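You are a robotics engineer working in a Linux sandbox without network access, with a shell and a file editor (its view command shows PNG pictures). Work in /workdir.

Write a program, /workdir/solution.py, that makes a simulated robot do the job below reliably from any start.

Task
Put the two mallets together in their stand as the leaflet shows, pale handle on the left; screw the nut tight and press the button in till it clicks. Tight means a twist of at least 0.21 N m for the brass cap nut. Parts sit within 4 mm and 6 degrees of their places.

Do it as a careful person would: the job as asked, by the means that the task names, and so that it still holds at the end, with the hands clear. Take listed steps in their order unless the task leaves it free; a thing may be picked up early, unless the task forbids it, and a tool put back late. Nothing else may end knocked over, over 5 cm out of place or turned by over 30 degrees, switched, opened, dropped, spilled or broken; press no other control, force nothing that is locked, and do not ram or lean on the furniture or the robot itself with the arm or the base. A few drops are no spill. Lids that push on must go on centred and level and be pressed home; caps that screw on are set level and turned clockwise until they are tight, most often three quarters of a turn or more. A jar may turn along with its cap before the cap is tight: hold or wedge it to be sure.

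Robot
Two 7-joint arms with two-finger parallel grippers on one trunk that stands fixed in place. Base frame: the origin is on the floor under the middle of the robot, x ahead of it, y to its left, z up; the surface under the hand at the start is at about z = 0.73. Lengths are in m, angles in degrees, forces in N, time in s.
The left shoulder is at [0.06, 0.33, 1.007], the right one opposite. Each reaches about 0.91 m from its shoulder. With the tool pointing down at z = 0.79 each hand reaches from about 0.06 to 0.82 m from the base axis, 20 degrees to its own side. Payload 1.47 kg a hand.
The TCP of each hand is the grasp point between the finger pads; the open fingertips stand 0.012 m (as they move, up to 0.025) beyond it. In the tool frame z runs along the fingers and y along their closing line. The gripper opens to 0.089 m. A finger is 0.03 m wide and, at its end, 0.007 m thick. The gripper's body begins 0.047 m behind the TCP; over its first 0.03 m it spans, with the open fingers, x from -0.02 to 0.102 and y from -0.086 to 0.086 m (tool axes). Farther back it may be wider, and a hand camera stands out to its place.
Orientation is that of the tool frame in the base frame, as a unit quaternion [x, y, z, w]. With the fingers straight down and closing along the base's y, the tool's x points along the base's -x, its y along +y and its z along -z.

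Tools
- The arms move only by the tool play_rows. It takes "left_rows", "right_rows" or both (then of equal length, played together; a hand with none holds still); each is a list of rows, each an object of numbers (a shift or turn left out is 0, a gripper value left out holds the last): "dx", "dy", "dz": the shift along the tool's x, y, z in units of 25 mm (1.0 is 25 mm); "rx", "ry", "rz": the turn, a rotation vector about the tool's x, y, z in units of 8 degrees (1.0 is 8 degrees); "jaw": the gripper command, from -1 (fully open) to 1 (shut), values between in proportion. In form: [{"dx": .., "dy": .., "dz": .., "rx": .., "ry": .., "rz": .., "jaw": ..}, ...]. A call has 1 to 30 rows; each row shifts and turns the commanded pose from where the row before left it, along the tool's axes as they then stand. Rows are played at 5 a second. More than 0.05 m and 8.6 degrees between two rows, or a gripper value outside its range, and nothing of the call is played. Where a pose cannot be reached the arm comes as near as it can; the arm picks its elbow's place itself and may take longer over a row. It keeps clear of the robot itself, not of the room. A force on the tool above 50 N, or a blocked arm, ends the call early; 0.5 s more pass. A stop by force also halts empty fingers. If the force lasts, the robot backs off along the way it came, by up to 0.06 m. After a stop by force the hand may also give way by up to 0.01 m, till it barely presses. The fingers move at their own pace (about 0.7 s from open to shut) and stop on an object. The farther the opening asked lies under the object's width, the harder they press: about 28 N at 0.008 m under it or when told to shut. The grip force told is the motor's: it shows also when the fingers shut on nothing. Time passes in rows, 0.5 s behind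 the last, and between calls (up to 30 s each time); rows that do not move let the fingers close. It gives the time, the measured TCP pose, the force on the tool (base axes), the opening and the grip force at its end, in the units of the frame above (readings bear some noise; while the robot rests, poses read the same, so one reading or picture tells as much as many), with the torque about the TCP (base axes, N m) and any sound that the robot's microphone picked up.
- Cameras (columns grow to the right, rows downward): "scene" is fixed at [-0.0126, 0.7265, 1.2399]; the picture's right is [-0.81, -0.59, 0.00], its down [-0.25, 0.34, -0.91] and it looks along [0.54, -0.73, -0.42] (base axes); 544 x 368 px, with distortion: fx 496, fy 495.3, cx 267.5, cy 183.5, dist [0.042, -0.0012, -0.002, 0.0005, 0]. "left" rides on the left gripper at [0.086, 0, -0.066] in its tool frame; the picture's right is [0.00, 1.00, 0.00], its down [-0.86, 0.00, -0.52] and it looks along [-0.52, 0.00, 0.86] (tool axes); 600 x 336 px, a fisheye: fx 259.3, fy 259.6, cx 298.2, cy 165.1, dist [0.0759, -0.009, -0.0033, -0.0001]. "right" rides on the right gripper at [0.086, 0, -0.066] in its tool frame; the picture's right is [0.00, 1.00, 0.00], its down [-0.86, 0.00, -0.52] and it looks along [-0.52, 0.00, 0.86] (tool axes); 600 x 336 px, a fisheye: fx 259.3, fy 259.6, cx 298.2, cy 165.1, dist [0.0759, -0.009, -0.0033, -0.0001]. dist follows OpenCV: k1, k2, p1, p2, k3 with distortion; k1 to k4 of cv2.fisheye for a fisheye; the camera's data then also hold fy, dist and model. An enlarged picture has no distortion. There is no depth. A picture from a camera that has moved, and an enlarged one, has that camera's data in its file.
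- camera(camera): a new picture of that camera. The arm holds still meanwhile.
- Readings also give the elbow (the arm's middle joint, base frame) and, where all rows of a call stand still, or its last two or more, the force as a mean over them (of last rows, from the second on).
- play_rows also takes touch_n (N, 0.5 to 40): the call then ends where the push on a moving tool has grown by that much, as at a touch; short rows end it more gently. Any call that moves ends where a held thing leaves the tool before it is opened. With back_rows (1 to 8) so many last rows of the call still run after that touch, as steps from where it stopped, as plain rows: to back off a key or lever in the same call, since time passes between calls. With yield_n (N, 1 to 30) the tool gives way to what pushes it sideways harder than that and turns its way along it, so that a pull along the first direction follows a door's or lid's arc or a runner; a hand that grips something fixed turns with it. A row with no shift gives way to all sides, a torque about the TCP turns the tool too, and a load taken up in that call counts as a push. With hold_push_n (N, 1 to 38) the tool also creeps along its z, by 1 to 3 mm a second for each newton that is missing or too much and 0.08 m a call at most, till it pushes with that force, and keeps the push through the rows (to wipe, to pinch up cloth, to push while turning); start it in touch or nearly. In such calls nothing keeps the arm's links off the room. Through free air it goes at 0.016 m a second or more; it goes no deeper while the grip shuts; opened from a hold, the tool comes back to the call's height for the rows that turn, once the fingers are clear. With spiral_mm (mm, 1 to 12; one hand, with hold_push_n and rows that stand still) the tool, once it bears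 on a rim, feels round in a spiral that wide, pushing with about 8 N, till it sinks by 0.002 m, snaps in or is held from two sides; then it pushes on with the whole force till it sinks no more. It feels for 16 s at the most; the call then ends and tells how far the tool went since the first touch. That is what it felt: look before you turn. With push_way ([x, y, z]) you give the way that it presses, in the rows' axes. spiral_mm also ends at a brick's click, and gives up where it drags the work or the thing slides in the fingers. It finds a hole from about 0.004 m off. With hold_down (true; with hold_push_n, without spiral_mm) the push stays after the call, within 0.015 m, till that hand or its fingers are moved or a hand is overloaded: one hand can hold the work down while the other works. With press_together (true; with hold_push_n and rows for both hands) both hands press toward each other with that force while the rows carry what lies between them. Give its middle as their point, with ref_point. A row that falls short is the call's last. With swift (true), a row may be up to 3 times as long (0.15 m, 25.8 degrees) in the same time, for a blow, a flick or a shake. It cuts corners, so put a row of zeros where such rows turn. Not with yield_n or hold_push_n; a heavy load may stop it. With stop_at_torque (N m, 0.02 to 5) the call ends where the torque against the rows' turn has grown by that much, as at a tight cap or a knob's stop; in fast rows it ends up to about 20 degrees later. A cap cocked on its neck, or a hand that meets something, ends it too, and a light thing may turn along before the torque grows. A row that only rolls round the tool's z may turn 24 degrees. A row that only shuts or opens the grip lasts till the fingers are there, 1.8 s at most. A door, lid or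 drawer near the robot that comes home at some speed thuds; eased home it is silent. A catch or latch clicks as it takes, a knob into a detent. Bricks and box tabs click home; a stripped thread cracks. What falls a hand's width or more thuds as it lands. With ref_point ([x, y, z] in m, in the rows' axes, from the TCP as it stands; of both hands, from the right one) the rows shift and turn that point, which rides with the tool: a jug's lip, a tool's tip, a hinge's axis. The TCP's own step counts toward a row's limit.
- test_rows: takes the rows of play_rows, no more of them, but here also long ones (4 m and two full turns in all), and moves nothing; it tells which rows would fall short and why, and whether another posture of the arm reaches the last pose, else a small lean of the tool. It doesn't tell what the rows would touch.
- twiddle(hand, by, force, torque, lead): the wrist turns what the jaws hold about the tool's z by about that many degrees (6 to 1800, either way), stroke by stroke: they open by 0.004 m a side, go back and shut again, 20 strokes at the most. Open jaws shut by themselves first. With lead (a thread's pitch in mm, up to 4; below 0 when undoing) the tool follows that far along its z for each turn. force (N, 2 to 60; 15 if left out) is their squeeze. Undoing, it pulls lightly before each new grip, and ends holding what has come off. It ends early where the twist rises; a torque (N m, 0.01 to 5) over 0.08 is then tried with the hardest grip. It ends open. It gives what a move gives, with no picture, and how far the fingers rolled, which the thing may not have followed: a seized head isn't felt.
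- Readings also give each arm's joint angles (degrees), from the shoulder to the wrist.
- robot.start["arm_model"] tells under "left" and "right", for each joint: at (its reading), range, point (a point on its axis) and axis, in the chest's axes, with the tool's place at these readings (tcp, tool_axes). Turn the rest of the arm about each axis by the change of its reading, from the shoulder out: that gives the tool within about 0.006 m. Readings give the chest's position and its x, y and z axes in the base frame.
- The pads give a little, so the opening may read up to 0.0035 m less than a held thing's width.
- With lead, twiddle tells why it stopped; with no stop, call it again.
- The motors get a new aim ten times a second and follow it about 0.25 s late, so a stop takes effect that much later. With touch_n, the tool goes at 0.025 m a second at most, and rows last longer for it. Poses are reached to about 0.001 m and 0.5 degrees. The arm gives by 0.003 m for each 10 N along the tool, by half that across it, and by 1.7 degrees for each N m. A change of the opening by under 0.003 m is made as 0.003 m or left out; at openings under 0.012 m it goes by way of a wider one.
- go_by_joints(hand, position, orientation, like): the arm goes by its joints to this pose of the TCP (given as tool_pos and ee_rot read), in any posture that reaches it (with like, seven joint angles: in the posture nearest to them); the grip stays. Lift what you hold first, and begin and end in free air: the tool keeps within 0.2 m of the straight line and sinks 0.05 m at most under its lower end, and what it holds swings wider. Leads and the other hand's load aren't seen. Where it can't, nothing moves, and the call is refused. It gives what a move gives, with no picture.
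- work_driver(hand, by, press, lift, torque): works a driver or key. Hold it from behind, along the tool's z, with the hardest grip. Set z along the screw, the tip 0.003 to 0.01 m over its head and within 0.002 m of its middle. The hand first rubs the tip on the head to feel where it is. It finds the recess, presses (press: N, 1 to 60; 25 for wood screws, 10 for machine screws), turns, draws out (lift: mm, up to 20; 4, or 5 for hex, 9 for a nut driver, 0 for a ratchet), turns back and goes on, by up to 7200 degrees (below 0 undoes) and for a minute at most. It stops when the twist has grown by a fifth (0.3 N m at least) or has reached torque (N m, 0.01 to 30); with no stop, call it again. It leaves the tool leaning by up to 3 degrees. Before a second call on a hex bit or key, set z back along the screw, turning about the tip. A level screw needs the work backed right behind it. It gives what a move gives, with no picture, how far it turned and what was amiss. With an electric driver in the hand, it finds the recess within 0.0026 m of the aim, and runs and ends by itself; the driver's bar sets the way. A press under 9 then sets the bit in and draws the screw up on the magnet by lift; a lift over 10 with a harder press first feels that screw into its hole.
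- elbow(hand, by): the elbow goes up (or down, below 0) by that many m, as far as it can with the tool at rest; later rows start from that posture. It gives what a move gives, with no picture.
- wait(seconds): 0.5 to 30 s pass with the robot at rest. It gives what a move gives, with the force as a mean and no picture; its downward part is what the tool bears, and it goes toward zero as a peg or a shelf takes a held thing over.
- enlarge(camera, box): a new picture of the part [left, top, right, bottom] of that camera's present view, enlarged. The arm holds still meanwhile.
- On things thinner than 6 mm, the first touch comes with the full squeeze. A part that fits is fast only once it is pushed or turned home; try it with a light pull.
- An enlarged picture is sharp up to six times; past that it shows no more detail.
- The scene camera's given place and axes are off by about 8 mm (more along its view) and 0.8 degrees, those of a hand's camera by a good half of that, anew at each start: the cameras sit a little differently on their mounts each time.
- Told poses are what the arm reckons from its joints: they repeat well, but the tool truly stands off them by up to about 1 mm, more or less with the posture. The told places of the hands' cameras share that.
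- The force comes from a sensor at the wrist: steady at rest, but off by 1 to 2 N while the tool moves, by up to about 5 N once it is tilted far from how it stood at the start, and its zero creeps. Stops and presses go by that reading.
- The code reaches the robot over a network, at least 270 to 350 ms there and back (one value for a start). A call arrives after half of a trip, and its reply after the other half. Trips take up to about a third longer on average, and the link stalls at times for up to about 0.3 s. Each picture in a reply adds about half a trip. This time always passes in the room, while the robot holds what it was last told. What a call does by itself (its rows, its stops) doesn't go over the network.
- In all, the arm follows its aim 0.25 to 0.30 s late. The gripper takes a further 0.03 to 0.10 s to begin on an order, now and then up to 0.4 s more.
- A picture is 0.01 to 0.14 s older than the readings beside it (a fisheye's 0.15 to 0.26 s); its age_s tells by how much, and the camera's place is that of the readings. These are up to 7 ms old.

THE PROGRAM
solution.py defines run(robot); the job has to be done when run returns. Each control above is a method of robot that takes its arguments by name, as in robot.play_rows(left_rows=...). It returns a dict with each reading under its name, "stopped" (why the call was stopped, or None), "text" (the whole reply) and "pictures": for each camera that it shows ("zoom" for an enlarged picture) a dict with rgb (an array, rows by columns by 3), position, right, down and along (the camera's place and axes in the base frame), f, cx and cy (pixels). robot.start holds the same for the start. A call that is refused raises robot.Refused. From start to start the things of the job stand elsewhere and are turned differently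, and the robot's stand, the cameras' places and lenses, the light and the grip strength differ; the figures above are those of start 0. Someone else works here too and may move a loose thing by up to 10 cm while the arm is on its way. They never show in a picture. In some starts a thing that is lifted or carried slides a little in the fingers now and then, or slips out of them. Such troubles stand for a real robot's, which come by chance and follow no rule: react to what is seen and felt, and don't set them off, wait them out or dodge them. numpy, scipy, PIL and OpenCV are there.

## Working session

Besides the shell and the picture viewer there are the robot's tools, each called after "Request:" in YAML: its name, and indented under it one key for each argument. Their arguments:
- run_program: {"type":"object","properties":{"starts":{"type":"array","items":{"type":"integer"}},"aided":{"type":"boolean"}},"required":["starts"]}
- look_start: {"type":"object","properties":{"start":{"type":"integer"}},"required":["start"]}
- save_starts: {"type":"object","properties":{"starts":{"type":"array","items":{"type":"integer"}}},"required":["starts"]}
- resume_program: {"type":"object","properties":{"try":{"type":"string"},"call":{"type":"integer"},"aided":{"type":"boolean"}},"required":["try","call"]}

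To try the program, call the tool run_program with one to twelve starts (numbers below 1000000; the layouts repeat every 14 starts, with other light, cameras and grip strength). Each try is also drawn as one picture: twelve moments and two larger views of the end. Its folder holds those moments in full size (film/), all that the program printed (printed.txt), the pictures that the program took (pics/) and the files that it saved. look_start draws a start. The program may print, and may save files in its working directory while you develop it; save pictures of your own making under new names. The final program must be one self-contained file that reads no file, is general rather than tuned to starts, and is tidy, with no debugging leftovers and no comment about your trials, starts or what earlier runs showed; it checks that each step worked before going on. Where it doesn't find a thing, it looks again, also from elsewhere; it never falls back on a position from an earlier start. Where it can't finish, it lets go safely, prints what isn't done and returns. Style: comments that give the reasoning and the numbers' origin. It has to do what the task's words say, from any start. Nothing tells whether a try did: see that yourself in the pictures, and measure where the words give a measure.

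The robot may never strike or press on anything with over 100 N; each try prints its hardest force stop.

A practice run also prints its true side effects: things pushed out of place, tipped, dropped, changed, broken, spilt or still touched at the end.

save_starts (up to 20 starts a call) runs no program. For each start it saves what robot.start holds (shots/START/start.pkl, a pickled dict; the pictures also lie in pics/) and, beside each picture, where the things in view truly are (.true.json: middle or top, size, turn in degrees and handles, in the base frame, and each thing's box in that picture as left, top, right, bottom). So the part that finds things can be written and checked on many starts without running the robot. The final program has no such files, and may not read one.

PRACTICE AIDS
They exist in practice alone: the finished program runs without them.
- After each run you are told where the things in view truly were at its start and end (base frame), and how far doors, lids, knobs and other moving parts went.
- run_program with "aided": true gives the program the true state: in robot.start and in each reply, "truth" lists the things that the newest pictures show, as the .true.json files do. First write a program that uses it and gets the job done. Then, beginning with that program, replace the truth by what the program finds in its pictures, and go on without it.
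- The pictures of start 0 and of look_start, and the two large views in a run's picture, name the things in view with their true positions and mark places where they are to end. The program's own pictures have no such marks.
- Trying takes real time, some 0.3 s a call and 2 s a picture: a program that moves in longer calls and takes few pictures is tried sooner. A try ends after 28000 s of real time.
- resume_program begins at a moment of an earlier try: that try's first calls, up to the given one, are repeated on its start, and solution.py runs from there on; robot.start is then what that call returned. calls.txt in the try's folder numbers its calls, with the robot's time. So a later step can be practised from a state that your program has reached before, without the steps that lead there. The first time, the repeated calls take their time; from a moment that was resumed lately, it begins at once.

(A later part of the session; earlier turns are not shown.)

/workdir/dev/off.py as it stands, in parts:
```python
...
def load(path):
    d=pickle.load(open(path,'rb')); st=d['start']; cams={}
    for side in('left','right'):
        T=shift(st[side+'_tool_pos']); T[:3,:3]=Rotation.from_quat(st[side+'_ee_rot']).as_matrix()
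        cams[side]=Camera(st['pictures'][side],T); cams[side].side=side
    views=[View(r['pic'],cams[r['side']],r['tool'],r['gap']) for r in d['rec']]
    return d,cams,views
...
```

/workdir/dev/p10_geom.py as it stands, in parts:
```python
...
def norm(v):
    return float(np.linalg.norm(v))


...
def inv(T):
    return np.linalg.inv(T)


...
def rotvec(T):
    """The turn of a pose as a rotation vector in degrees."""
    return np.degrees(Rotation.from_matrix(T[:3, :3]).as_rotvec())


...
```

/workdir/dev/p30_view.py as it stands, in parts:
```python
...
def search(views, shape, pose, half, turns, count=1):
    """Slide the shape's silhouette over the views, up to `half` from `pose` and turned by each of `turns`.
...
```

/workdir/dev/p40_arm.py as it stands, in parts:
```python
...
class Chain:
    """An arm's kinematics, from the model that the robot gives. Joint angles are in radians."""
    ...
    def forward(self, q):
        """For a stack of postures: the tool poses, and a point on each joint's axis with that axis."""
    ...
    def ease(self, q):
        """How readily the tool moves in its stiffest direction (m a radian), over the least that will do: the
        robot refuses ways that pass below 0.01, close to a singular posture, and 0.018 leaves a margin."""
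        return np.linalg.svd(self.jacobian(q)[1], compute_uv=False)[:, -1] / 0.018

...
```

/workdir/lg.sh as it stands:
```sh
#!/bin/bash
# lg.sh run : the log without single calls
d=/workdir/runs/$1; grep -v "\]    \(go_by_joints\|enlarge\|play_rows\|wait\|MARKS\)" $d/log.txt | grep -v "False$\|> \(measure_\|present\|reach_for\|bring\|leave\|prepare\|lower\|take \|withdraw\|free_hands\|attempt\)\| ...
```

Request:
run_program:
  starts: [2,3,4,5]
  aided: true

```text
start 2: the program ran to its end; ended at 971 s after 373 calls; force stops 0; side effects: none; picture: runs/024_start2/film.png
truly, at the start (base frame, m): pale studded handle middle [0.67, 0.266, 0.758], turned -106.0 degrees; brass ferrule middle [0.599, -0.171, 0.757], turned -82.0 degrees; dark tapered head middle [0.612, 0.005, 0.767], turned -70.0 degrees; brown bored handle middle [0.671, 0.338, 0.758], turned -106.0 degrees; brass ferrule middle [0.606, -0.22, 0.757], turned -82.0 degrees; pale cross head middle [0.746, -0.287, 0.753], turned -54.0 degrees; brass cap nut middle [0.612, -0.267, 0.758], turned -82.0 degrees; dark wooden button middle [0.536, -0.437, 0.742], turned -2.0 degrees; fittings block middle [0.609, -0.242, 0.74], turned -82.0 degrees; handle cradle middle [0.642, 0.31, 0.741], turned -106.0 degrees
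truly, at the end (base frame, m): pale studded handle middle [0.675, 0.08, 0.847], turned -137.0 degrees; brass ferrule middle [0.675, -0.039, 0.865], turned -76.0 degrees; dark tapered head middle [0.675, 0.08, 0.909], turned -177.0 degrees; brown bored handle middle [0.675, -0.04, 0.828], turned -119.0 degrees; brass ferrule middle [0.675, 0.08, 0.865], turned -83.0 degrees; pale cross head middle [0.675, -0.04, 0.895], turned 90.0 degrees; brass cap nut middle [0.675, 0.08, 0.955], turned -146.0 degrees; dark wooden button middle [0.675, -0.04, 0.918], turned -2.0 degrees; pale segment middle [0.525, -0.569, 0.741], turned -80.0 degrees; fittings block middle [0.609, -0.242, 0.74], turned -82.0 degrees; handle cradle middle [0.642, 0.31, 0.741], turned -106.0 degrees; pale segment middle [0.597, -0.569, 0.741], turned -82.0 degrees
Setback: the right arm was stopped in row 3 (right hand): the held thing left the tool; the commanded pose is now the measured one.
Setback: the cross head is not where it was seen.
Both mallets stand assembled; the nut is tight, the button in.
calls 369 time 971.1 cpu 197

start 3: the program ran to its end; ended at 786 s after 283 calls; force stops 0; side effects: none; picture: runs/024_start3/film.png
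truly, at the start (base frame, m): pale studded handle middle [0.535, 0.274, 0.758], turned -119.0 degrees; brass ferrule middle [0.529, -0.132, 0.757], turned -89.0 degrees; dark tapered head middle [0.439, -0.287, 0.767], turned -33.0 degrees; brown bored handle middle [0.553, 0.345, 0.758], turned -119.0 degrees; brass ferrule middle [0.529, -0.182, 0.757], turned -89.0 degrees; pale cross head middle [0.641, -0.188, 0.753], turned 153.0 degrees; brass cap nut middle [0.529, -0.229, 0.758], turned -89.0 degrees; dark wooden button middle [0.495, -0.385, 0.742], turned 5.0 degrees; fittings block middle [0.529, -0.204, 0.74], turned -89.0 degrees; pale segment middle [0.475, -0.519, 0.741], turned -80.0 degrees; pale segment middle [0.547, -0.519, 0.741], turned -82.0 degrees; handle cradle middle [0.518, 0.324, 0.741], turned -119.0 degrees; pale segment middle [0.475, -0.597, 0.741], turned -106.0 degrees; red segment middle [0.547, -0.597, 0.741], turned -115.0 degrees
truly, at the end (base frame, m): pale studded handle middle [0.625, 0.13, 0.847], turned -43.0 degrees; brass ferrule middle [0.625, 0.13, 0.865], turned -177.0 degrees; dark tapered head middle [0.625, 0.13, 0.909], turned -91.0 degrees; brown bored handle middle [0.625, 0.01, 0.828], turned -46.0 degrees; brass ferrule middle [0.625, 0.01, 0.865], turned -105.0 degrees; pale cross head middle [0.625, 0.01, 0.895], turned -90.0 degrees; brass cap nut middle [0.625, 0.13, 0.955], turned -114.0 degrees; dark wooden button middle [0.625, 0.01, 0.918], turned 5.0 degrees; handle cradle middle [0.518, 0.324, 0.741], turned -119.0 degrees; pale segment middle [0.475, -0.519, 0.741], turned -80.0 degrees; fittings block middle [0.529, -0.204, 0.74], turned -90.0 degrees; pale segment middle [0.547, -0.519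, 0.741], turned -82.0 degrees; pale segment middle [0.475, -0.597, 0.741], turned -106.0 degrees; red segment middle [0.547, -0.597, 0.741], turned -115.0 degrees
Both mallets stand assembled; the nut is tight, the button in.
calls 282 time 785.7 cpu 156

start 4: the program ran to its end; ended at 759 s after 294 calls; force stops 0; side effects: none; picture: runs/024_start4/film.png
truly, at the start (base frame, m): pale studded handle middle [0.532, 0.348, 0.758], turned -91.0 degrees; brass ferrule middle [0.621, -0.121, 0.757], turned -114.0 degrees; dark tapered head middle [0.713, -0.173, 0.767], turned -48.0 degrees; brown bored handle middle [0.514, 0.418, 0.758], turned -91.0 degrees; brass ferrule middle [0.6, -0.167, 0.757], turned -114.0 degrees; pale cross head middle [0.459, -0.022, 0.753], turned 65.0 degrees; brass cap nut middle [0.581, -0.21, 0.758], turned -114.0 degrees; dark wooden button middle [0.546, 0.012, 0.742], turned 24.0 degrees; fittings block middle [0.591, -0.187, 0.74], turned -114.0 degrees; pale segment middle [0.475, -0.469, 0.741], turned -80.0 degrees; pale segment middle [0.547, -0.469, 0.741], turned -82.0 degrees; handle cradle middle [0.493, 0.383, 0.741], turned -91.0 degrees; pale segment middle [0.475, -0.547, 0.741], turned -106.0 degrees; red segment middle [0.547, -0.547, 0.741], turned -115.0 degrees; dark segment middle [0.475, -0.625, 0.741], turned -91.0 degrees; clear press plate middle [0.687, -0.55, 0.742], turned -90.0 degrees
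truly, at the end (base frame, m): pale studded handle middle [0.625, 0.179, 0.847], turned -53.0 degrees; brass ferrule middle [0.625, 0.06, 0.865], turned -116.0 degrees; dark tapered head middle [0.625, 0.179, 0.909], turned -132.0 degrees; brown bored handle middle [0.625, 0.06, 0.828], turned -46.0 degrees; brass ferrule middle [0.625, 0.179, 0.865], turned 120.0 degrees; pale cross head middle [0.625, 0.06, 0.895], turned 88.0 degrees; brass cap nut middle [0.625, 0.179, 0.955], turned -160.0 degrees; dark wooden button middle [0.625, 0.06, 0.918], turned 22.0 degrees; handle cradle middle [0.493, 0.383, 0.741], turned -91.0 degrees; pale segment middle [0.475, -0.469, 0.741], turned -80.0 degrees; pale segment middle [0.547, -0.469, 0.741], turned -82.0 degrees; pale segment middle [0.475, -0.547, 0.741], turned -106.0 degrees; red segment middle [0.547, -0.547, 0.741], turned -115.0 degrees; dark segment middle [0.475, -0.625, 0.741], turned -91.0 degrees; fittings block middle [0.591, -0.187, 0.74], turned -114.0 degrees
Both mallets stand assembled; the nut is tight, the button in.
calls 294 time 758.4 cpu 142

start 5: the program ran to its end; ended at 1600 s after 609 calls; force stops 0; side effects: carver head on the floor; picture: runs/024_start5/film.png
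truly, at the start (base frame, m): pale studded handle middle [0.598, 0.279, 0.758], turned -116.0 degrees; brass ferrule middle [0.665, -0.222, 0.757], turned -100.0 degrees; dark tapered head middle [0.739, 0.036, 0.767], turned -174.0 degrees; brown bored handle middle [0.612, 0.35, 0.758], turned -116.0 degrees; brass ferrule middle [0.656, -0.271, 0.757], turned -100.0 degrees; pale cross head middle [0.538, -0.093, 0.753], turned -37.0 degrees; brass cap nut middle [0.648, -0.317, 0.758], turned -100.0 degrees; dark wooden button middle [0.499, -0.413, 0.742], turned 35.0 degrees; fittings block middle [0.653, -0.292, 0.74], turned -100.0 degrees; handle cradle middle [0.578, 0.328, 0.741], turned -116.0 degrees; pale segment middle [0.525, -0.569, 0.741], turned -80.0 degrees; pale segment middle [0.597, -0.569, 0.741], turned -82.0 degrees
truly, at the end (base frame, m): pale studded handle middle [0.675, 0.079, 0.847], turned -90.0 degrees; brass ferrule middle [0.675, 0.08, 0.865], turned -159.0 degrees; dark tapered head middle [0.413, -0.479, 0.026], turned -102.0 degrees; brown bored handle middle [0.675, -0.041, 0.828], turned -120.0 degrees; brass ferrule middle [0.675, -0.041, 0.865], turned -106.0 degrees; pale cross head middle [0.538, -0.093, 0.753], turned -37.0 degrees; brass cap nut middle [0.648, -0.317, 0.758], turned -100.0 degrees; dark wooden button middle [0.499, -0.413, 0.742], turned 35.0 degrees; handle cradle middle [0.578, 0.328, 0.741], turned -116.0 degrees; pale segment middle [0.525, -0.569, 0.741], turned -80.0 degrees; fittings block middle [0.653, -0.292, 0.74], turned -100.0 degrees; pale segment middle [0.597, -0.569, 0.741], turned -82.0 degrees
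Setback: the right arm was stopped (right hand): the held thing left the tool; the commanded pose is now the measured one.
Setback: the left arm was stopped in row 4 (left hand): the held thing left the tool; the commanded pose is now the measured one.
Setback: the dark head was not found.
Setback: the dark head was not found.
Setback: the left arm finds no free way.
Setback: the dark head was not found.
Setback: the dark head was not found.
Setback: the dark head was not found.
Setback: the dark head was not found.
Setback: the dark head was not found.
Setback: the dark head was not found.
Setback: the dark head was not found.
Setback: the dark head was not found.
Not done: dark head, cap nut, cross head, button.
calls 592 time 1600.0 cpu 608
```

```bash
cd /workdir; ./lg.sh 024_start5 170 | grep -v "\] \(pale handle\|brown handle\|first ferrule\|second ferrule\|cap nut\|cross head\|button\|fittings block\) (" | head -62; grep -h -B5 -A1 "left the tool" runs/024_start5/log.txt | grep "play_rows\|go_by" | cut -c1-190 | sed 's/ cpu[0-9]*//; s/  */ /g'
```

```text
[0 0s] > survey
[27 58s] > take_stock
[38 80s] dark head (([0.7385, 0.036 , 0.7674]), 0, 0, ' err [-0.5 -0. 0.4] tilt 0')
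[38 80s] > detour dark head seat(dark head [0.675 0.0798 0.8716]) 
[38 80s] < detour (plan(0.63 left tilt 15 at [-12.9 -0. 52.4]), seat(dark head [0.536 0.064 0.736]))
[42 117s] EXAMINE dark head mark 1.30 (c0.67 e0.63) moved [ 0.8 -0.2 0.8] err [ 0.3 -0.2 1.3] tilt 0
[50 132s] > put_down left seat(dark head [0.536 0.064 0.736])
[53 136s] LOAD dark head mark 0.88 (c0.28 e0.69) [ 0.3 -0.3 0.6 -0.5 0.5 -0.1] 55 err [ 0.2 0.2 -0.3] tilt 1
[56 144s] < lower -0.0062
[58 147s] < prepare plan(0.39 left tilt 15 at [-12.9 -0. 52.4])
[58 147s] < prepare plan(2.36 right tilt 15 at [-6. -0. 28.8])
[58 147s] < prepare plan(2.42 right tilt 15 at [-10.5 -0. 36.1])
[58 147s] > do pale handle
[58 147s] < prepare plan(1.59 left tilt 0 at [-148. -0. 17.4])
[61 161s] EXAMINE pale handle mark 1.57 (c0.78 e0.79) moved [-0.2 -0.6 -0.1] err [ 0. 0.1 -0.4] tilt 90
[71 180s] LOAD pale handle mark 1.45 (c0.78 e0.67) [-1. -0.3 -0.5 0. 0.2 0.3] 55 err [-0.1 -0.5 -0.5] tilt 0
[78 192s] < lower 0.0349
[82 202s] STACK pale handle True mark 1.42 (c0.86 e0.58) [-0.3 0.6 -0. 0.3 -0.1 0. ] [0.58] [] lean [-0.08 -0.32] err [-0.3 1. -0.4] tilt 0
[82 202s] > do brown handle
[82 202s] < prepare plan(1.38 left tilt 0 at [-148. -0. 17.4])
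[87 213s] EXAMINE brown handle mark 1.46 (c0.67 e0.80) moved [-0.5 0.2 -0.2] err [-0.4 0.6 -0.7] tilt 90
[99 233s] LOAD brown handle mark 1.22 (c0.67 e0.56) [ 0.2 -0. -0.3 0. 0.2 0.1] 55 err [-0.3 0.1 -0. ] tilt 0
[102 242s] < lower 0.0006
[105 245s] STACK brown handle True mark 1.19 (c0.61 e0.59) [ 0.7 0.1 0.2 0.3 -0.2 0. ] [0.59] [] lean [-0.2 -0.31] err [ 0.2 0.6 -0.3] tilt 0
[105 245s] > do first ferrule
[105 245s] < prepare plan(3.62 right tilt 45 at [-16.9 -0. 26.9])
[112 265s] EXAMINE first ferrule mark 1.49 (c0.64 e0.87) moved [ 0.6 -0.6 0.7] err [ 0.2 -0. 0.6] tilt 0
[121 283s] LOAD first ferrule mark 1.58 (c0.70 e0.90) [-0.6 0.3 0.1 -0. 0.8 -0. ] 1 err [-0.3 -0.1 0.5] tilt 1
[122 283s] STACK pale handle True mark 1.39 (c0.85 e0.57) [ 0.1 -0.9 0.2 -0. -0.1 0. ] [0.57] [] lean [-0.16 -0. ] err [-0. -0.1 -0.2] tilt 0
[125 292s] < lower 0.0004
[128 296s] STACK pale handle True mark 1.48 (c0.77 e0.71) [ 0.4 -0.4 -0. 0.2 -0.1 0. ] [0.53 0.71] [] lean [-0.12 -0.2 ] err [ 0.3 -0.9 -0.4] tilt 0
[128 296s] > do second ferrule
[128 296s] < prepare plan(2.36 right tilt 15 at [-9.8 -0. 28.7])
[131 303s] EXAMINE second ferrule mark 1.57 (c0.74 e0.83) moved [-0.6 -0.2 -0.2] err [-0.3 0.2 -0.2] tilt 0
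[140 317s] < SETBACK present the right arm was stopped (right hand): the held thing left the tool; the commanded pose is now the measured one
[141 319s] > inspect
[146 329s] REFUSED go_by_joints it found no way there; nothing moved {'position': [0.522, 0.02, 0.958], 'like': [57.374, 37.368, -0.046, 126.362, 59.31, -77.603, -14.008]
[149 335s] STACK pale handle True mark 1.48 (c0.73 e0.75) [ 1.1 0.4 0.3 0.4 -0. -0. ] [0.63 0.75] [] lean [-0.07 -0.44] err [ 1.1 -0.6 -0. ] tilt 0
[150 335s] STACK brown handle False mark 0.04 (c0.00 e0.17) [ 0.3 -0.4 0.2 0.2 -0.3 -0. ] [0.65 0.17] [] lean [-0.2 -0.31] err [ 0.1 -120.6 -0.3] tilt 0
[150 335s] > unmount second ferrule
[151 335s] STACK brown handle True mark 1.26 (c0.66 e0.60) [ 0.3 -0.2 0.1 0.3 -0. -0. ] [0.6] [] lean [-0.06 -0.33] err [-0. 0.3 -0.4] tilt 0
[151 335s] > take_stock
[166 365s] dark head (([0.5353, 0.0637, 0.767 ]), 0, 0, ' err [-0.7 0.7 -0. ] tilt 0')
[166 365s] > do second ferrule
[166 365s] < prepare plan(2.30 right tilt 15 at [-9.8 -0. 28.7])
[171 398s] EXAMINE second ferrule mark 1.41 (c0.73 e0.68) moved [-0.5 0.5 0.3] err [-0.6 0.6 0.4] tilt 0
[182 415s] LOAD second ferrule mark 1.41 (c0.61 e0.82) [-2.6 -0.5 3.9 -0.2 -2.2 -0. ] 1 err [-0.2 0. 0.8] tilt 2
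[183 415s] STACK brown handle True mark 1.44 (c0.80 e0.65) [ 0.4 -0.3 0.6 -0.1 0. -0. ] [0.65] [] lean [-0.03 0.03] err [0.1 0.6 0.1] tilt 0
[190 428s] < lower 0.0001
[193 431s] STACK brown handle True mark 1.14 (c0.45 e0.72) [-0.2 -0.3 0.7 -0. 0.2 0. ] [0.64 0.72] [] lean [ 0.13 -0.03] err [-0.2 0.5 0.2] tilt 0
[193 431s] > do dark head
[193 431s] < prepare plan(0.38 left tilt 15 at [-12.9 -0. 52.4])
[198 445s] EXAMINE dark head mark 1.41 (c0.73 e0.69) moved [-0. -0.8 0.2] err [-0.7 -0.1 0.2] tilt 0
[202 454s] < SETBACK take the left arm was stopped in row 4 (left hand): the held thing left the tool; the commanded pose is now the measured one
[202 454s] > put_back left
[203 456s] > put_here left
[206 464s] > inspect
[208 468s] REFUSED go_by_joints it found no way there; nothing moved {'position': [0.522, 0.02, 0.958], 'like': [57.374, 37.368, -0.046, 126.362, 59.31, -77.603, -14.008]
[211 474s] STACK pale handle False mark 0.11 (c0.02 e0.17) [ 3.8 0.7 -0.4 0.7 -1.1 -0. ] [0.46 0.88 0.17] [] lean [-0.07 -0.44] err [263. 558.1 883.2] tilt 86
[211 474s] > unmount dark head
[212 474s] STACK pale handle True mark 1.46 (c0.72 e0.74) [ 0.7 -0. 0.4 0.4 -0. -0. ] [0.62 0.74] [] lean [-0.05 -0.43] err [ 0.7 -0.9 0. ] tilt 0
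[213 474s] STACK brown handle True mark 1.45 (c0.69 e0.76) [-0. -0.4 0.2 0.3 -0.1 -0. ] [0.64 0.76] [] lean [-0.13 -0.3 ] err [-0.5 -0. -0.2] tilt 0
[138 314s] play_rows right {'right_rows': 1} [ 0.6568 -0.269 0.78 ] F [-0.1, -0.5, 0.0] M [0.1, -0.01, 0.02] gap 0.0317 27.8 
[139 316s] play_rows right {'right_rows': 4} [ 0.6571 -0.2698 0.8401] F [0.0, -0.1, -0.7] M [0.03, 0.0, 0.01] gap 0.0317 27.7 
[140 317s] go_by_joints right {} [ 0.6663 -0.2043 0.8763] [ 6. 26. 3. 102. 13. 40. -46.] F [-0.8, 2.8, 2.3] M [-0.39, -0.08, 0.07] gap 0.0 21.5 stopped (right hand): the held
[199 447s] play_rows left {'left_rows': 1} [0.5334 0.064 0.8573] F [-0.3, -1.1, 0.2] M [0.18, -0.04, 0.04] gap 0.0689 0.1 
[200 450s] play_rows left {'left_rows': 4, 'touch_n': 5} [0.5345 0.0635 0.7838] F [-0.5, -1.1, 0.2] M [0.17, -0.07, 0.05] gap 0.0684 0.2 
[201 452s] play_rows left {'left_rows': 1} [0.5346 0.0636 0.7842] F [-0.3, -0.6, 0.1] M [0.12, -0.04, 0.04] gap 0.0548 27.8 
[202 454s] play_rows left {'left_rows': 4} [0.534 0.0633 0.8583] F [-0.9, -0.8, 0.0] M [0.13, -0.11, 0.05] gap 0.0268 2.4 stopped in row 4 (left hand): the held thing left the to
```

View /workdir/runs/024_start5/film.png

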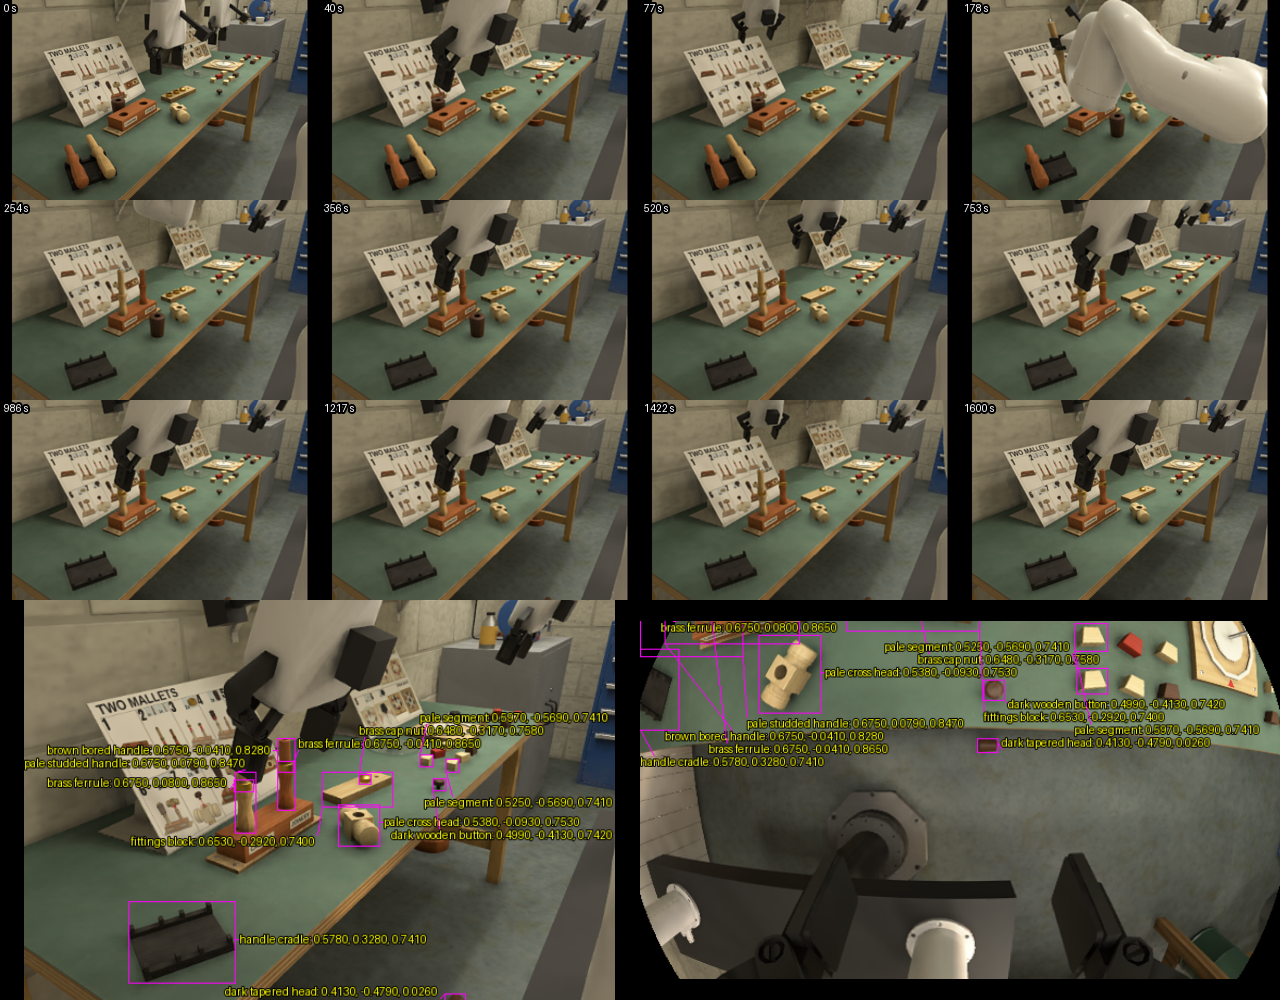

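```bash
cd /workdir; grep "^\[20[2-8] " runs/024_start5/log.txt | cut -c1-230 | sed 's/ cpu[0-9]*//; s/  */ /g'; grep -A1 -B1 "no free way\|ROUTE" runs/024_start5/log.txt | cut -c1-200 | head -20; grep -c REFUSED runs/024*/log.txt; grep -h REFUSED runs/024*/log.txt | sed 's/.*like/like/; s/.orientation.*\]} / /' | sort | uniq -c | cut -c1-250; ls runs/024_start5/film
```

```text
[202 454s] play_rows left {'left_rows': 4} [0.534 0.0633 0.8583] F [-0.9, -0.8, 0.0] M [0.13, -0.11, 0.05] gap 0.0268 2.4 stopped in row 4 (left hand): the held thing left the tool; the commanded pose is now the measur
[202 454s] < SETBACK take the left arm was stopped in row 4 (left hand): the held thing left the tool; the commanded pose is now the measured one
[202 454s] > attempt
[202 454s] > free_hands
[202 454s] > withdraw left
[202 454s] > withdraw right
[202 454s] > put_back left
[203 456s] go_by_joints left {} [0.5349 0.0631 0.8307] [ 29. 17. 0. 125. -0. 23. -0.] F [-0.7, -0.6, 0.1] M [0.1, -0.09, 0.03] gap 0.0 21.2 thud, thud 
[203 456s] > put_here left
[204 460s] play_rows left {'left_rows': 21, 'touch_n': 4} [0.5346 0.0633 0.7577] F [-1.0, -0.5, 1.1] M [0.11, -0.09, 0.04] gap 0.0 21.5 stopped in row 17 (left hand): the force on the tool changed by as much as was aske
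[205 462s] play_rows left {'left_rows': 1} [0.5344 0.0634 0.7574] F [-0.4, -0.7, 0.4] M [0.13, -0.05, 0.04] gap 0.0689 0.0 
[206 464s] play_rows left {'left_rows': 4} [0.5343 0.0635 0.8301] F [-0.8, -0.8, 0.1] M [0.13, -0.13, 0.05] gap 0.0689 0.0 
[206 464s] > inspect
[207 465s] play_rows left {'left_rows': 1} [0.5343 0.0636 0.8303] F [-0.9, -0.8, 0.2] M [0.13, -0.11, 0.05] gap 0.0889 0.1 
[208 468s] go_by_joints left {} [ 0.5794 -0.0374 0.8811] [ 43. 27. 1. 126. 29. -27. -7.] F [-1.8, -1.7, -1.0] M [0.11, -0.28, 0.28] gap 0.0889 0.0 
[208 468s] REFUSED go_by_joints it found no way there; nothing moved {'position': [0.522, 0.02, 0.958], 'like': [57.374, 37.368, -0.046, 126.362, 59.31, -77.603, -14.008], 'orientation': [0.73, -0.0, 0.683, -0.0]} [array(
[246 571s cpu166]   REFUSED go_by_joints it found no way there; nothing moved {'position': [0.522, 0.02, 0.958], 'like': [57.374, 37.368, -0.046, 126.362, 59.31, -77.603, -14.008], 'orientation': [0.7
[246 571s cpu180]    ROUTE left [  52.   -8.   -1.  137. -122.   66.  153.] [ 57.  37.  -0. 126.  59. -78. -14.] 60 0.025 4 13.6s
[247 588s cpu180]    go_by_joints left {} [0.459  0.2068 1.0674] [ 42. -19.   2. 135. -60.  75. 162.] F [-2.1, 0.2, -1.1] M [0.09, -0.26, -0.2] gap 0.0889 0.0   
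--
[286 689s cpu216]   REFUSED go_by_joints it found no way there; nothing moved {'position': [0.522, 0.02, 0.958], 'like': [57.374, 37.368, -0.046, 126.362, 59.31, -77.603, -14.008], 'orientation': [0.7
[286 689s cpu239]    ROUTE left [  55.   -8.   -4.  137. -121.   66.  153.] [ 57.  37.  -0. 126.  59. -78. -14.] 60 0.025 4 22.7s
[287 715s cpu239]    go_by_joints left {} [0.4737 0.2009 1.4364] [  53.  -19.   -1.  111. -107.   95.  131.] F [-4.0, 0.9, -2.0] M [0.25, -0.02, -0.47] gap 0.0889 0.1   
--
[291 727s cpu241]   REFUSED go_by_joints it found no way there; nothing moved {'position': [0.522, 0.02, 0.958], 'like': [57.374, 37.368, -0.046, 126.362, 59.31, -77.603, -14.008], 'orientation': [0.7
[291 727s cpu241] < SETBACK inspect the left arm finds no free way
[291 727s cpu241] > attempt
--
[516 1355s cpu487]   REFUSED go_by_joints it found no way there; nothing moved {'position': [0.522, 0.02, 0.958], 'like': [57.374, 37.368, -0.046, 126.362, 59.31, -77.603, -14.008], 'orientation': [0.
[516 1355s cpu513]    ROUTE left [  54.   -8.   -2.  138. -122.   66.  153.] [ 57.  37.  -0. 126.  59. -78. -14.] 60 0.025 4 26.5s
[517 1384s cpu513]    go_by_joints left {} [ 0.5041 -0.0001  0.9767] [ 48.  -2. -12. 132. -55.  16.  86.] F [-1.5, -1.7, 0.0] M [0.19, -0.16, 0.21] gap 0.0889 0.0   
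runs/024_start2/log.txt:4
runs/024_start3/log.txt:1
runs/024_start4/log.txt:0
runs/024_start5/log.txt:17
      1 like': [49.774, 36.326, -0.046, 129.986, 60.046, -75.663, -14.31],  [array([ 53.,  18.,  -3., 124.,   3., -19.,  35.]), array([ -5., -53.,  -2., 149.,   1.,  64.,  -6.])]
      1 like': [50.292, 28.187, -0.05, 141.771, 45.131, -87.0, 28.691],  [array([ 18.,  18.,   0.,  90.,   0.,  72., -27.]), array([ 29.,   1.,   2., 144.,  30., -37.,  18.])]
      1 like': [57.374, 37.368, -0.046, 126.362, 59.31, -77.603, -14.008],  [array([  52.,   -8.,   -1.,  137., -122.,   66.,  153.]), array([ -5., -53.,  -2., 149.,   1.,  64.,  -6.])]
      1 like': [57.374, 37.368, -0.046, 126.362, 59.31, -77.603, -14.008],  [array([  54.,   -8.,   -2.,  138., -122.,   66.,  153.]), array([ -5., -53.,  -2., 149.,   1.,  64.,  -6.])]
      1 like': [57.374, 37.368, -0.046, 126.362, 59.31, -77.603, -14.008],  [array([  55.,   -8.,   -4.,  137., -121.,   66.,  153.]), array([ -5., -53.,  -2., 149.,   1.,  64.,  -7.])]
      1 like': [57.374, 37.368, -0.046, 126.362, 59.31, -77.603, -14.008],  [array([ 21.,  -2.,   5., 148.,  24., -28.,  -4.]), array([ -5., -53.,  -2., 149.,   1.,  64.,  -6.])]
      1 like': [57.374, 37.368, -0.046, 126.362, 59.31, -77.603, -14.008],  [array([ 27.,   0.,   6., 136.,  42., -29., -22.]), array([ -5., -53.,  -2., 149.,   1.,  64.,  -6.])]
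      1 like': [57.374, 37.368, -0.046, 126.362, 59.31, -77.603, -14.008],  [array([ 30.,  -4.,   2., 147.,  45., -28., -11.]), array([ -5., -53.,  -2., 149.,   1.,  64.,  -6.])]
      1 like': [57.374, 37.368, -0.046, 126.362, 59.31, -77.603, -14.008],  [array([ 30., -14.,   2., 146.,  23., -20., -12.]), array([ -5., -53.,  -2., 149.,   1.,  64.,  -7.])]
      1 like': [57.374, 37.368, -0.046, 126.362, 59.31, -77.603, -14.008],  [array([ 40.,   2.,   5., 138.,  51., -40., -15.]), array([ -5., -53.,  -2., 149.,   1.,  64.,  -7.])]
      1 like': [57.374, 37.368, -0.046, 126.362, 59.31, -77.603, -14.008],  [array([ 43.,  27.,   1., 126.,  29., -27.,  -7.]), array([ -5., -53.,  -2., 149.,   1.,  64.,  -6.])]
      1 like': [57.374, 37.368, -0.046, 126.362, 59.31, -77.603, -14.008],  [array([ 51.,  18.,   1., 135.,  70., -39., -13.]), array([ -5., -53.,  -2., 149.,   1.,  64.,  -6.])]
      1 like': [57.374, 37.368, -0.046, 126.362, 59.31, -77.603, -14.008],  [array([ 53.,  14.,  -0., 131.,  89., -58.,  -1.]), array([ -5., -53.,  -2., 149.,   1.,  64.,  -6.])]
      1 like': [57.374, 37.368, -0.046, 126.362, 59.31, -77.603, -14.008],  [array([ 53.,  18.,   2., 124.,  59., -43.,   4.]), array([ -5., -53.,  -2., 149.,   1.,  64.,  -6.])]
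      1 like': [57.374, 37.368, -0.046, 126.362, 59.31, -77.603, -14.008],  [array([ 55.,  22.,  -3., 136.,  36., -49.,  46.]), array([ -5., -53.,  -2., 149.,   1.,  64.,  -6.])]
      2 like': [57.374, 37.368, -0.046, 126.362, 59.31, -77.603, -14.008],  [array([ 56.,  14.,  -3., 145.,  62., -51.,  45.]), array([ -5., -53.,  -2., 149.,   1.,  64.,  -6.])]
      1 like': [57.374, 37.368, -0.046, 126.362, 59.31, -77.603, -14.008],  [array([ 64.,  32.,   0., 116.,  58., -52., -42.]), array([ -5., -53.,  -2., 149.,   1.,  64.,  -6.])]
      1 like': [57.421, 37.162, -0.045, 126.471, 59.498, -77.497, -14.047],  [array([  22.,   -9.,   28.,  137., -120.,   62.,  155.]), array([ -5., -53.,  -2., 149.,   1.,  64.,  -6.])]
      1 like': [57.421, 37.162, -0.045, 126.471, 59.498, -77.497, -14.047],  [array([  42.,   -3.,    5.,  134., -128.,   68.,  171.]), array([ -5., -53.,  -2., 149.,   1.,  64.,  -7.])]
      1 like': [57.421, 37.162, -0.045, 126.471, 59.498, -77.497, -14.047],  [array([ 40.,  18.,  10., 131.,  13., -27.,  46.]), array([ -5., -53.,  -2., 149.,   1.,  64.,  -6.])]
      1 like': [6.383, 48.446, 0.39, 112.017, -39.92, -74.606, 12.161],  [array([  1.,  28.,   1.,  86., -20.,  -9.,  -4.]), array([ -5., -53.,  -2., 149.,   1.,  64.,  -6.])]
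00_0s.png
01_40s.png
02_77s.png
03_178s.png
04_254s.png
05_356s.png
06_520s.png
07_753s.png
08_986s.png
09_1217s.png
10_1422s.png
11_1600s.png
```

```bash
cd /workdir; ./lg.sh 024_start2 170 | grep -B3 -A3 "SETBACK"; grep -h "EXAMINE\|LOAD\|STACK" runs/024_start[2345]/log.txt | grep -v False | sed 's/.*\] *\(EXAMINE\|LOAD\|STACK\) /\1 /' | awk '{for(i=1;i<=NF;i++) if($i=="mark"){k=$1" "$2" "$3; m=$(i+1); if(!(k in lo)||m<lo[k]) {lo[k]=m; c[k]=$(i+2)" "$(i+3)}; n[k]++}} END{for(k in lo) print k, n[k], lo[k], c[k]}' | sort
```

```text
[106 248s] > do second ferrule
[106 248s] < prepare plan(2.21 right tilt 15 at [-9.8 -0. 28.7])
[109 255s] EXAMINE second ferrule mark 1.48 (c0.71 e0.77) moved [ 0.2 0.2 -0. ] err [-0.2 1. -0. ] tilt 0
[113 263s] < SETBACK take the right arm was stopped in row 3 (right hand): the held thing left the tool; the commanded pose is now the measured one
[114 265s] > inspect
[120 281s] REFUSED go_by_joints it found no way there; nothing moved {'position': [0.521, 0.02, 0.959], 'like': [57.421, 37.162, -0.045, 126.471, 59.498, -77.497, -14.047
[123 288s] REFUSED go_by_joints it found no way there; nothing moved {'position': [0.521, 0.02, 0.959], 'like': [57.421, 37.162, -0.045, 126.471, 59.498, -77.497, -14.047
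--
[261 726s] > do cross head
[261 726s] < prepare plan(2.44 right tilt 15 at [-6. -0. 28.8])
[269 749s] EXAMINE cross head mark 0.33 (c0.25 e0.11) moved [-14.9 14.3 0. ] err [ 22.6 -36.7 -0.1] tilt 0
[269 749s] < SETBACK reach_for the cross head is not where it was seen
[269 749s] > inspect
[276 763s] STACK pale handle True mark 1.47 (c0.80 e0.68) [-1.2 -0.8 0.4 -0. 0.1 -0. ] [0.56 0.76 0.81] [-0.3] lean [0.08 0. ] err [-1.4 -0.5 0.2] tilt 0
[277 763s] STACK brown handle False mark 0.34 (c0.13 e0.21) [ 1.1 -0.2 -2.5 0.9 0.4 -4. ] [0.41 0.7 0.21] [] lean [ 0.24 -0.3 ] err [-33.5 195.7 141.9] tilt 0
EXAMINE brown handle 4 1.46 (c0.67 e0.80)
EXAMINE button mark 3 1.37 (c0.57 e0.82)
EXAMINE cap nut 6 1.39 (c0.85 e0.57)
EXAMINE cross head 4 0.33 (c0.25 e0.11)
EXAMINE dark head 5 1.23 (c0.49 e0.78)
EXAMINE first ferrule 4 1.32 (c0.46 e0.94)
EXAMINE pale handle 4 1.54 (c0.80 e0.75)
EXAMINE second ferrule 6 1.41 (c0.73 e0.68)
LOAD brown handle 4 1.22 (c0.67 e0.56)
LOAD button mark 4 1.09 (c0.37 e0.81)
LOAD cap nut 9 1.29 (c0.65 e0.64)
LOAD cross head 3 1.33 (c0.84 e0.52)
LOAD dark head 4 0.88 (c0.28 e0.69)
LOAD first ferrule 4 1.58 (c0.70 e0.90)
LOAD pale handle 4 1.26 (c0.64 e0.62)
LOAD second ferrule 4 1.41 (c0.61 e0.82)
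STACK brown handle 44 1.04 (c0.48 e0.56)
STACK pale handle 40 1.12 (c0.48 e0.65)
```

```bash
cd /workdir; grep -h -B1 -A4 REFUSED runs/024_start5/log.txt | grep "go_by" | head -12 | cut -c1-125 | sed 's/ cpu[0-9]*//; s/  */ /g'; echo; grep -h -B1 -A3 REFUSED runs/024_start[23]/log.txt | grep "go_by" | cut -c1-185 | sed 's/ cpu[0-9]*//; s/  */ /g; s/ F .*//'; echo; grep -h "go_by_joints \(left\|right\)" runs/024*/log.txt | sed 's/.*\] \[\([^]]*\)\] F.*/\1/; s/\./ /g' | awk '$6<-55' | sort -k6 -n | uniq | head -40
```

```text
[146 329s] go_by_joints left {} [0.5782 0.1598 1.01 ] [ 21. -2. 5. 148. 24. -28. -4.] F [-2.2, -1.5, -1.3] M [
[146 329s] REFUSED go_by_joints it found no way there; nothing moved {'position': [0.522, 0.02, 0.958], 'like': [57.3
[147 332s] go_by_joints left {} [ 0.4812 -0.0649 1.0966] [ 49. 5. 4. 141. 24. -50. -11.] F [-2.6, -1.5, -1.4] 
[148 335s] go_by_joints left {} [0.5216 0.0201 0.9576] [ 57. 38. 0. 126. 59. -78. -14.] F [-2.8, -1.0, -1.9] M [
[208 468s] go_by_joints left {} [ 0.5794 -0.0374 0.8811] [ 43. 27. 1. 126. 29. -27. -7.] F [-1.8, -1.7, -1.0]
[208 468s] REFUSED go_by_joints it found no way there; nothing moved {'position': [0.522, 0.02, 0.958], 'like': [57.
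[209 472s] go_by_joints left {} [ 0.4459 -0.1216 1.0918] [ 54. 29. 1. 129. 14. -87. -17.] F [-3.5, -0.9, -1.9]
[210 474s] go_by_joints left {} [0.5222 0.0197 0.9578] [ 57. 38. 0. 126. 59. -78. -14.] F [-2.9, -1.0, -1.7] M 
[246 571s] go_by_joints left {} [0.5164 0.0288 1.1188] [ 52. -8. -1. 137. -122. 66. 153.] F [-3.4, -0.4, -
[246 571s] REFUSED go_by_joints it found no way there; nothing moved {'position': [0.522, 0.02, 0.958], 'like': [57.
[247 588s] go_by_joints left {} [0.459 0.2068 1.0674] [ 42. -19. 2. 135. -60. 75. 162.] F [-2.1, 0.2, -1.1] M [
[248 591s] go_by_joints left {} [ 0.4296 -0.0927 0.9358] [ 51. 4. -3. 133. -11. 10. 84.] F [-1.0, -0.9, -0.4]

[47 130s] go_by_joints left {} [0.8431 0.2691 1.1687] [ 1. 28. 1. 86. -20. -9. -4.]
[47 130s] REFUSED go_by_joints it found no way there; nothing moved {'position': [0.662, 0.093, 0.94], 'like': [6.383, 48.446, 0.39, 112.017, -39.92, -74.606, 12.161], 'orientat
[48 133s] go_by_joints left {} [0.7806 0.0741 1.1746] [ 8. 29. 2. 87. -48. -24. 21.]
[49 136s] go_by_joints left {} [0.6623 0.0932 0.9396] [ 5. 48. 2. 112. -40. -74. 11.]
[120 281s] go_by_joints left {} [0.5158 0.0279 1.1182] [ 22. -9. 28. 137. -120. 62. 155.]
[120 281s] REFUSED go_by_joints it found no way there; nothing moved {'position': [0.521, 0.02, 0.959], 'like': [57.421, 37.162, -0.045, 126.471, 59.498, -77.497, -14.047], 'ori
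[121 284s] go_by_joints left {} [0.4801 0.051 0.9651] [ 22. -6. 24. 137. -77. 42. 131.]
[122 286s] go_by_joints left {} [ 0.4463 -0.0014 0.9219] [ 23. -2. 19. 137. -33. 23. 107.]
[123 288s] go_by_joints left {} [ 0.4962 -0.1223 0.9506] [ 40. 18. 10. 131. 13. -27. 46.]
[123 288s] REFUSED go_by_joints it found no way there; nothing moved {'position': [0.521, 0.02, 0.959], 'like': [57.421, 37.162, -0.045, 126.471, 59.498, -77.497, -14.047], 'ori
[124 292s] go_by_joints left {} [ 0.4604 -0.011 0.8323] [ 59. 27. -0. 141. 48. -43. -32.]
[125 294s] go_by_joints left {} [0.5215 0.0208 0.959 ] [ 57. 37. 0. 126. 60. -78. -14.]
[359 940s] go_by_joints left {} [0.5521 0.0354 1.1202] [ 42. -3. 5. 134. -128. 68. 171.]
[359 940s] REFUSED go_by_joints it found no way there; nothing moved {'position': [0.521, 0.02, 0.959], 'like': [57.421, 37.162, -0.045, 126.471, 59.498, -77.497, -14.047], 'or
[360 951s] go_by_joints left {} [0.5462 0.0464 1.2729] [ 43. -10. 6. 119. -108. 64. 167.]
[361 953s] go_by_joints left {} [ 0.4749 -0.0696 0.9623] [ 42. 5. 6. 125. -66. 28. 102.]
[183 432s] go_by_joints right {} [ 0.5863 -0.1337 1.0383] [ 28. 1. 2. 144. 30. -37. 18.]
[183 432s] REFUSED go_by_joints it found no way there; nothing moved {'position': [0.506, -0.072, 1.009], 'like': [50.292, 28.187, -0.05, 141.771, 45.131, -87.0, 28.691], 'orie
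[184 436s] go_by_joints right {} [0.5384 0.0658 0.9389] [ 46. 35. 1. 130. 20. -66. -5.]
[185 438s] go_by_joints right {} [0.5652 0.0947 0.842 ] [ 47. 53. 1. 115. 20. -66. -5.]

  0   64   49  108   20  -90  -46 
 54   29    1  129   14  -87  -17 
 -1   47   51  110   26  -86  -47 
-16   68   79  101   22  -82  -65 
 56   19    1  127   59  -78  -14 
 56   37    1  126   59  -78  -14 
 56   37    1  127   59  -78  -14 
 57   19    0  126   59  -78  -14 
 57   19    0  126   60  -78  -14 
 57   19    1  126   59  -78  -14 
 57   20    1  126   59  -78  -14 
 57   20    1  126   60  -78  -14 
 57   37    0  126   60  -78  -14 
 57   37    0  127   59  -78  -14 
 57   37   -0  127   59  -78  -14 
 57   38    0  126   59  -78  -14 
 57   37   -0  126   59  -77  -14 
 58   37   -0  127   59  -77  -14 
 58   37   -1  126   60  -77  -14 
  5   48    2  112  -40  -74   11 
 18   18   -0  138   35  -74  -10 
 46   49    1  119   15  -73   -6 
 31   32    0  109    1  -69   -1 
 31   50    1  109    1  -69   -1 
 31   50    1  109    2  -69   -1 
 46   16    0  136   47  -68  -21 
 55   13   -1  152   58  -67  -13 
 45   35    4  115   20  -66   -6 
 46   35    1  130   20  -66   -5 
 47   53    1  115   20  -66   -5 
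 47   27    1  137   24  -62  -16 
 53   14   -0  131   89  -58   -1 
```

```bash
cd /workdir/dev; cat > t27.py <<'EOF'
from off import *
import re
st=pickle.load(open('/workdir/runs/024_start5/rec.pkl','rb'))['start']; C={s:Chain(st,s) for s in('left','right')}
def feats(side,a,b):
    q=np.radians(np.linspace(a,b,40)); T=C[side].forward(q)[0]; p=T[:,:3,3]
    d=p[-1]-p[0]; s=np.clip((p-p[0])@d/(d@d+1e-9),0,1); dev=np.linalg.norm(p-p[0]-s[:,None]*d,axis=1).max()
    same=np.linalg.norm(p-np.linspace(p[0],p[-1],40),axis=1).max()
    return dict(dev=dev,same=same,sink=min(p[0,2],p[-1,2])-p[:,2].min(),ease=C[side].ease(q).min(),big=np.abs(np.subtract(a,b)).max(),rot=norm(rotvec(inv(T[0])@T[-1])),far=norm(d))
ok=[];ref=[]
for f in sorted(glob.glob('/workdir/runs/02[4-9]*/log.txt')+glob.glob('/workdir/runs/03*/log.txt')):
    last={}
    for l in open(f):
        m=re.search(r'\]\s+go_by_joints (\w+) \{\} \[[^]]*\] \[([^]]*)\]',l)
        if m:
            q=np.array(m[2].split(),float)
            if last.get(m[1]) is not None and 'stopped' not in l: ok.append((m[1],last[m[1]],q,feats(m[1],last[m[1]],q)))
            last[m[1]]=q
        elif 'REFUSED' in l:
            g=np.array(eval(re.search(r"'like': (\[[^]]*\])",l)[1])); qs=[np.array(eval(x)) for x in re.findall(r'array\((\[[^]]*\])',l)]
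            pos=np.array(eval(re.search(r"'position': (\[[^]]*\])",l)[1])); side=min(C,key=lambda s:norm(C[s].forward(np.radians([g]))[0][0,:3,3]-pos))
            a=qs[side=='right']; ref.append((side,a,g,feats(side,a,g)))
        elif (m:=re.search(r'\]\s+(play_rows|twiddle) (\w+)',l)) and "_rows': 1}" not in l: last[m[2]]=None
for s,a,g,f in ref: print('REF',s[0],np.round(a).astype(int),np.round(g).astype(int),{k:round(float(v),3) for k,v in f.items()})
print(len(ok))
for k in ok[0][3]: print(k,np.round(np.percentile([o[3][k] for o in ok],[0,1,50,90,99,100]),3))
EOF
python3 t27.py | cut -c1-210
```

```text
REF l [  1  28   1  86 -20  -9  -4] [  6  48   0 112 -40 -75  12] {'dev': 0.047, 'same': 0.047, 'sink': 0.0, 'ease': 2.393, 'big': 65.606, 'rot': 45.207, 'far': 0.344}
REF l [  22   -9   28  137 -120   62  155] [ 57  37   0 126  59 -77 -14] {'dev': 0.261, 'same': 0.287, 'sink': 0.071, 'ease': 1.339, 'big': 179.498, 'rot': 17.577, 'far': 0.157}
REF l [ 40  18  10 131  13 -27  46] [ 57  37   0 126  59 -77 -14] {'dev': 0.03, 'same': 0.033, 'sink': 0.0, 'ease': 2.831, 'big': 60.047, 'rot': 65.103, 'far': 0.147}
REF l [  42   -3    5  134 -128   68  171] [ 57  37   0 126  59 -77 -14] {'dev': 0.257, 'same': 0.305, 'sink': 0.105, 'ease': 1.663, 'big': 187.498, 'rot': 31.576, 'far': 0.167}
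REF r [ 29   1   2 144  30 -37  18] [ 50  28   0 142  45 -87  29] {'dev': 0.015, 'same': 0.018, 'sink': 0.0, 'ease': 2.904, 'big': 50.0, 'rot': 25.921, 'far': 0.109}
REF l [ 21  -2   5 148  24 -28  -4] [ 57  37   0 126  59 -78 -14] {'dev': 0.035, 'same': 0.036, 'sink': 0.0, 'ease': 2.069, 'big': 49.603, 'rot': 29.416, 'far': 0.158}
REF l [ 43  27   1 126  29 -27  -7] [ 57  37   0 126  59 -78 -14] {'dev': 0.015, 'same': 0.022, 'sink': 0.0, 'ease': 2.998, 'big': 50.603, 'rot': 42.709, 'far': 0.113}
REF l [  52   -8   -1  137 -122   66  153] [ 57  37   0 126  59 -78 -14] {'dev': 0.266, 'same': 0.298, 'sink': 0.087, 'ease': 1.462, 'big': 181.31, 'rot': 18.134, 'far': 0.164}
REF l [  55   -8   -4  137 -121   66  153] [ 57  37   0 126  59 -78 -14] {'dev': 0.265, 'same': 0.297, 'sink': 0.087, 'ease': 1.473, 'big': 180.31, 'rot': 18.227, 'far': 0.161}
REF l [ 53  18  -3 124   3 -19  35] [ 50  36   0 130  60 -76 -14] {'dev': 0.044, 'same': 0.05, 'sink': 0.0, 'ease': 2.297, 'big': 57.046, 'rot': 60.34, 'far': 0.278}
REF l [ 55  22  -3 136  36 -49  46] [ 57  37   0 126  59 -78 -14] {'dev': 0.01, 'same': 0.011, 'sink': 0.0, 'ease': 4.349, 'big': 60.008, 'rot': 60.254, 'far': 0.06}
REF l [ 56  14  -3 145  62 -51  45] [ 57  37   0 126  59 -78 -14] {'dev': 0.009, 'same': 0.01, 'sink': 0.0, 'ease': 3.988, 'big': 59.008, 'rot': 68.274, 'far': 0.077}
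REF l [ 56  14  -3 145  62 -51  45] [ 57  37   0 126  59 -78 -14] {'dev': 0.009, 'same': 0.01, 'sink': 0.0, 'ease': 3.988, 'big': 59.008, 'rot': 68.274, 'far': 0.077}
REF l [ 53  14   0 131  89 -58  -1] [ 57  37   0 126  59 -78 -14] {'dev': 0.013, 'same': 0.016, 'sink': 0.0, 'ease': 4.78, 'big': 29.69, 'rot': 49.955, 'far': 0.126}
REF l [ 53  18   2 124  59 -43   4] [ 57  37   0 126  59 -78 -14] {'dev': 0.011, 'same': 0.012, 'sink': 0.0, 'ease': 3.37, 'big': 34.603, 'rot': 42.405, 'far': 0.085}
REF l [ 40   2   5 138  51 -40 -15] [ 57  37   0 126  59 -78 -14] {'dev': 0.015, 'same': 0.016, 'sink': 0.0, 'ease': 3.037, 'big': 37.603, 'rot': 24.665, 'far': 0.124}
REF l [ 27   0   6 136  42 -29 -22] [ 57  37   0 126  59 -78 -14] {'dev': 0.026, 'same': 0.026, 'sink': 0.0, 'ease': 2.007, 'big': 48.603, 'rot': 22.714, 'far': 0.177}
REF l [ 51  18   1 135  70 -39 -13] [ 57  37   0 126  59 -78 -14] {'dev': 0.014, 'same': 0.015, 'sink': 0.0, 'ease': 2.913, 'big': 38.603, 'rot': 37.505, 'far': 0.07}
REF l [ 64  32   0 116  58 -52 -42] [ 57  37   0 126  59 -78 -14] {'dev': 0.009, 'same': 0.01, 'sink': 0.001, 'ease': 4.253, 'big': 27.992, 'rot': 29.252, 'far': 0.144}
REF l [ 30 -14   2 146  23 -20 -12] [ 57  37   0 126  59 -78 -14] {'dev': 0.041, 'same': 0.041, 'sink': 0.0, 'ease': 1.724, 'big': 57.603, 'rot': 29.775, 'far': 0.165}
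REF l [  54   -8   -2  138 -122   66  153] [ 57  37   0 126  59 -78 -14] {'dev': 0.27, 'same': 0.297, 'sink': 0.092, 'ease': 1.463, 'big': 181.31, 'rot': 17.174, 'far': 0.155}
REF l [ 30  -4   2 147  45 -28 -11] [ 57  37   0 126  59 -78 -14] {'dev': 0.028, 'same': 0.029, 'sink': 0.0, 'ease': 1.912, 'big': 49.603, 'rot': 31.945, 'far': 0.162}
551
dev [0.    0.    0.017 0.052 0.176 0.44 ]
same [0.    0.001 0.02  0.055 0.212 0.498]
sink [0.    0.    0.    0.    0.027 0.168]
ease [0.211 1.034 5.249 6.917 7.678 8.02 ]
big [  2.   8.  42.  68. 154. 172.]
rot [  1.505   3.085  25.549  59.777  98.041 153.074]
far [0.009 0.034 0.2   0.357 0.466 0.502]
```

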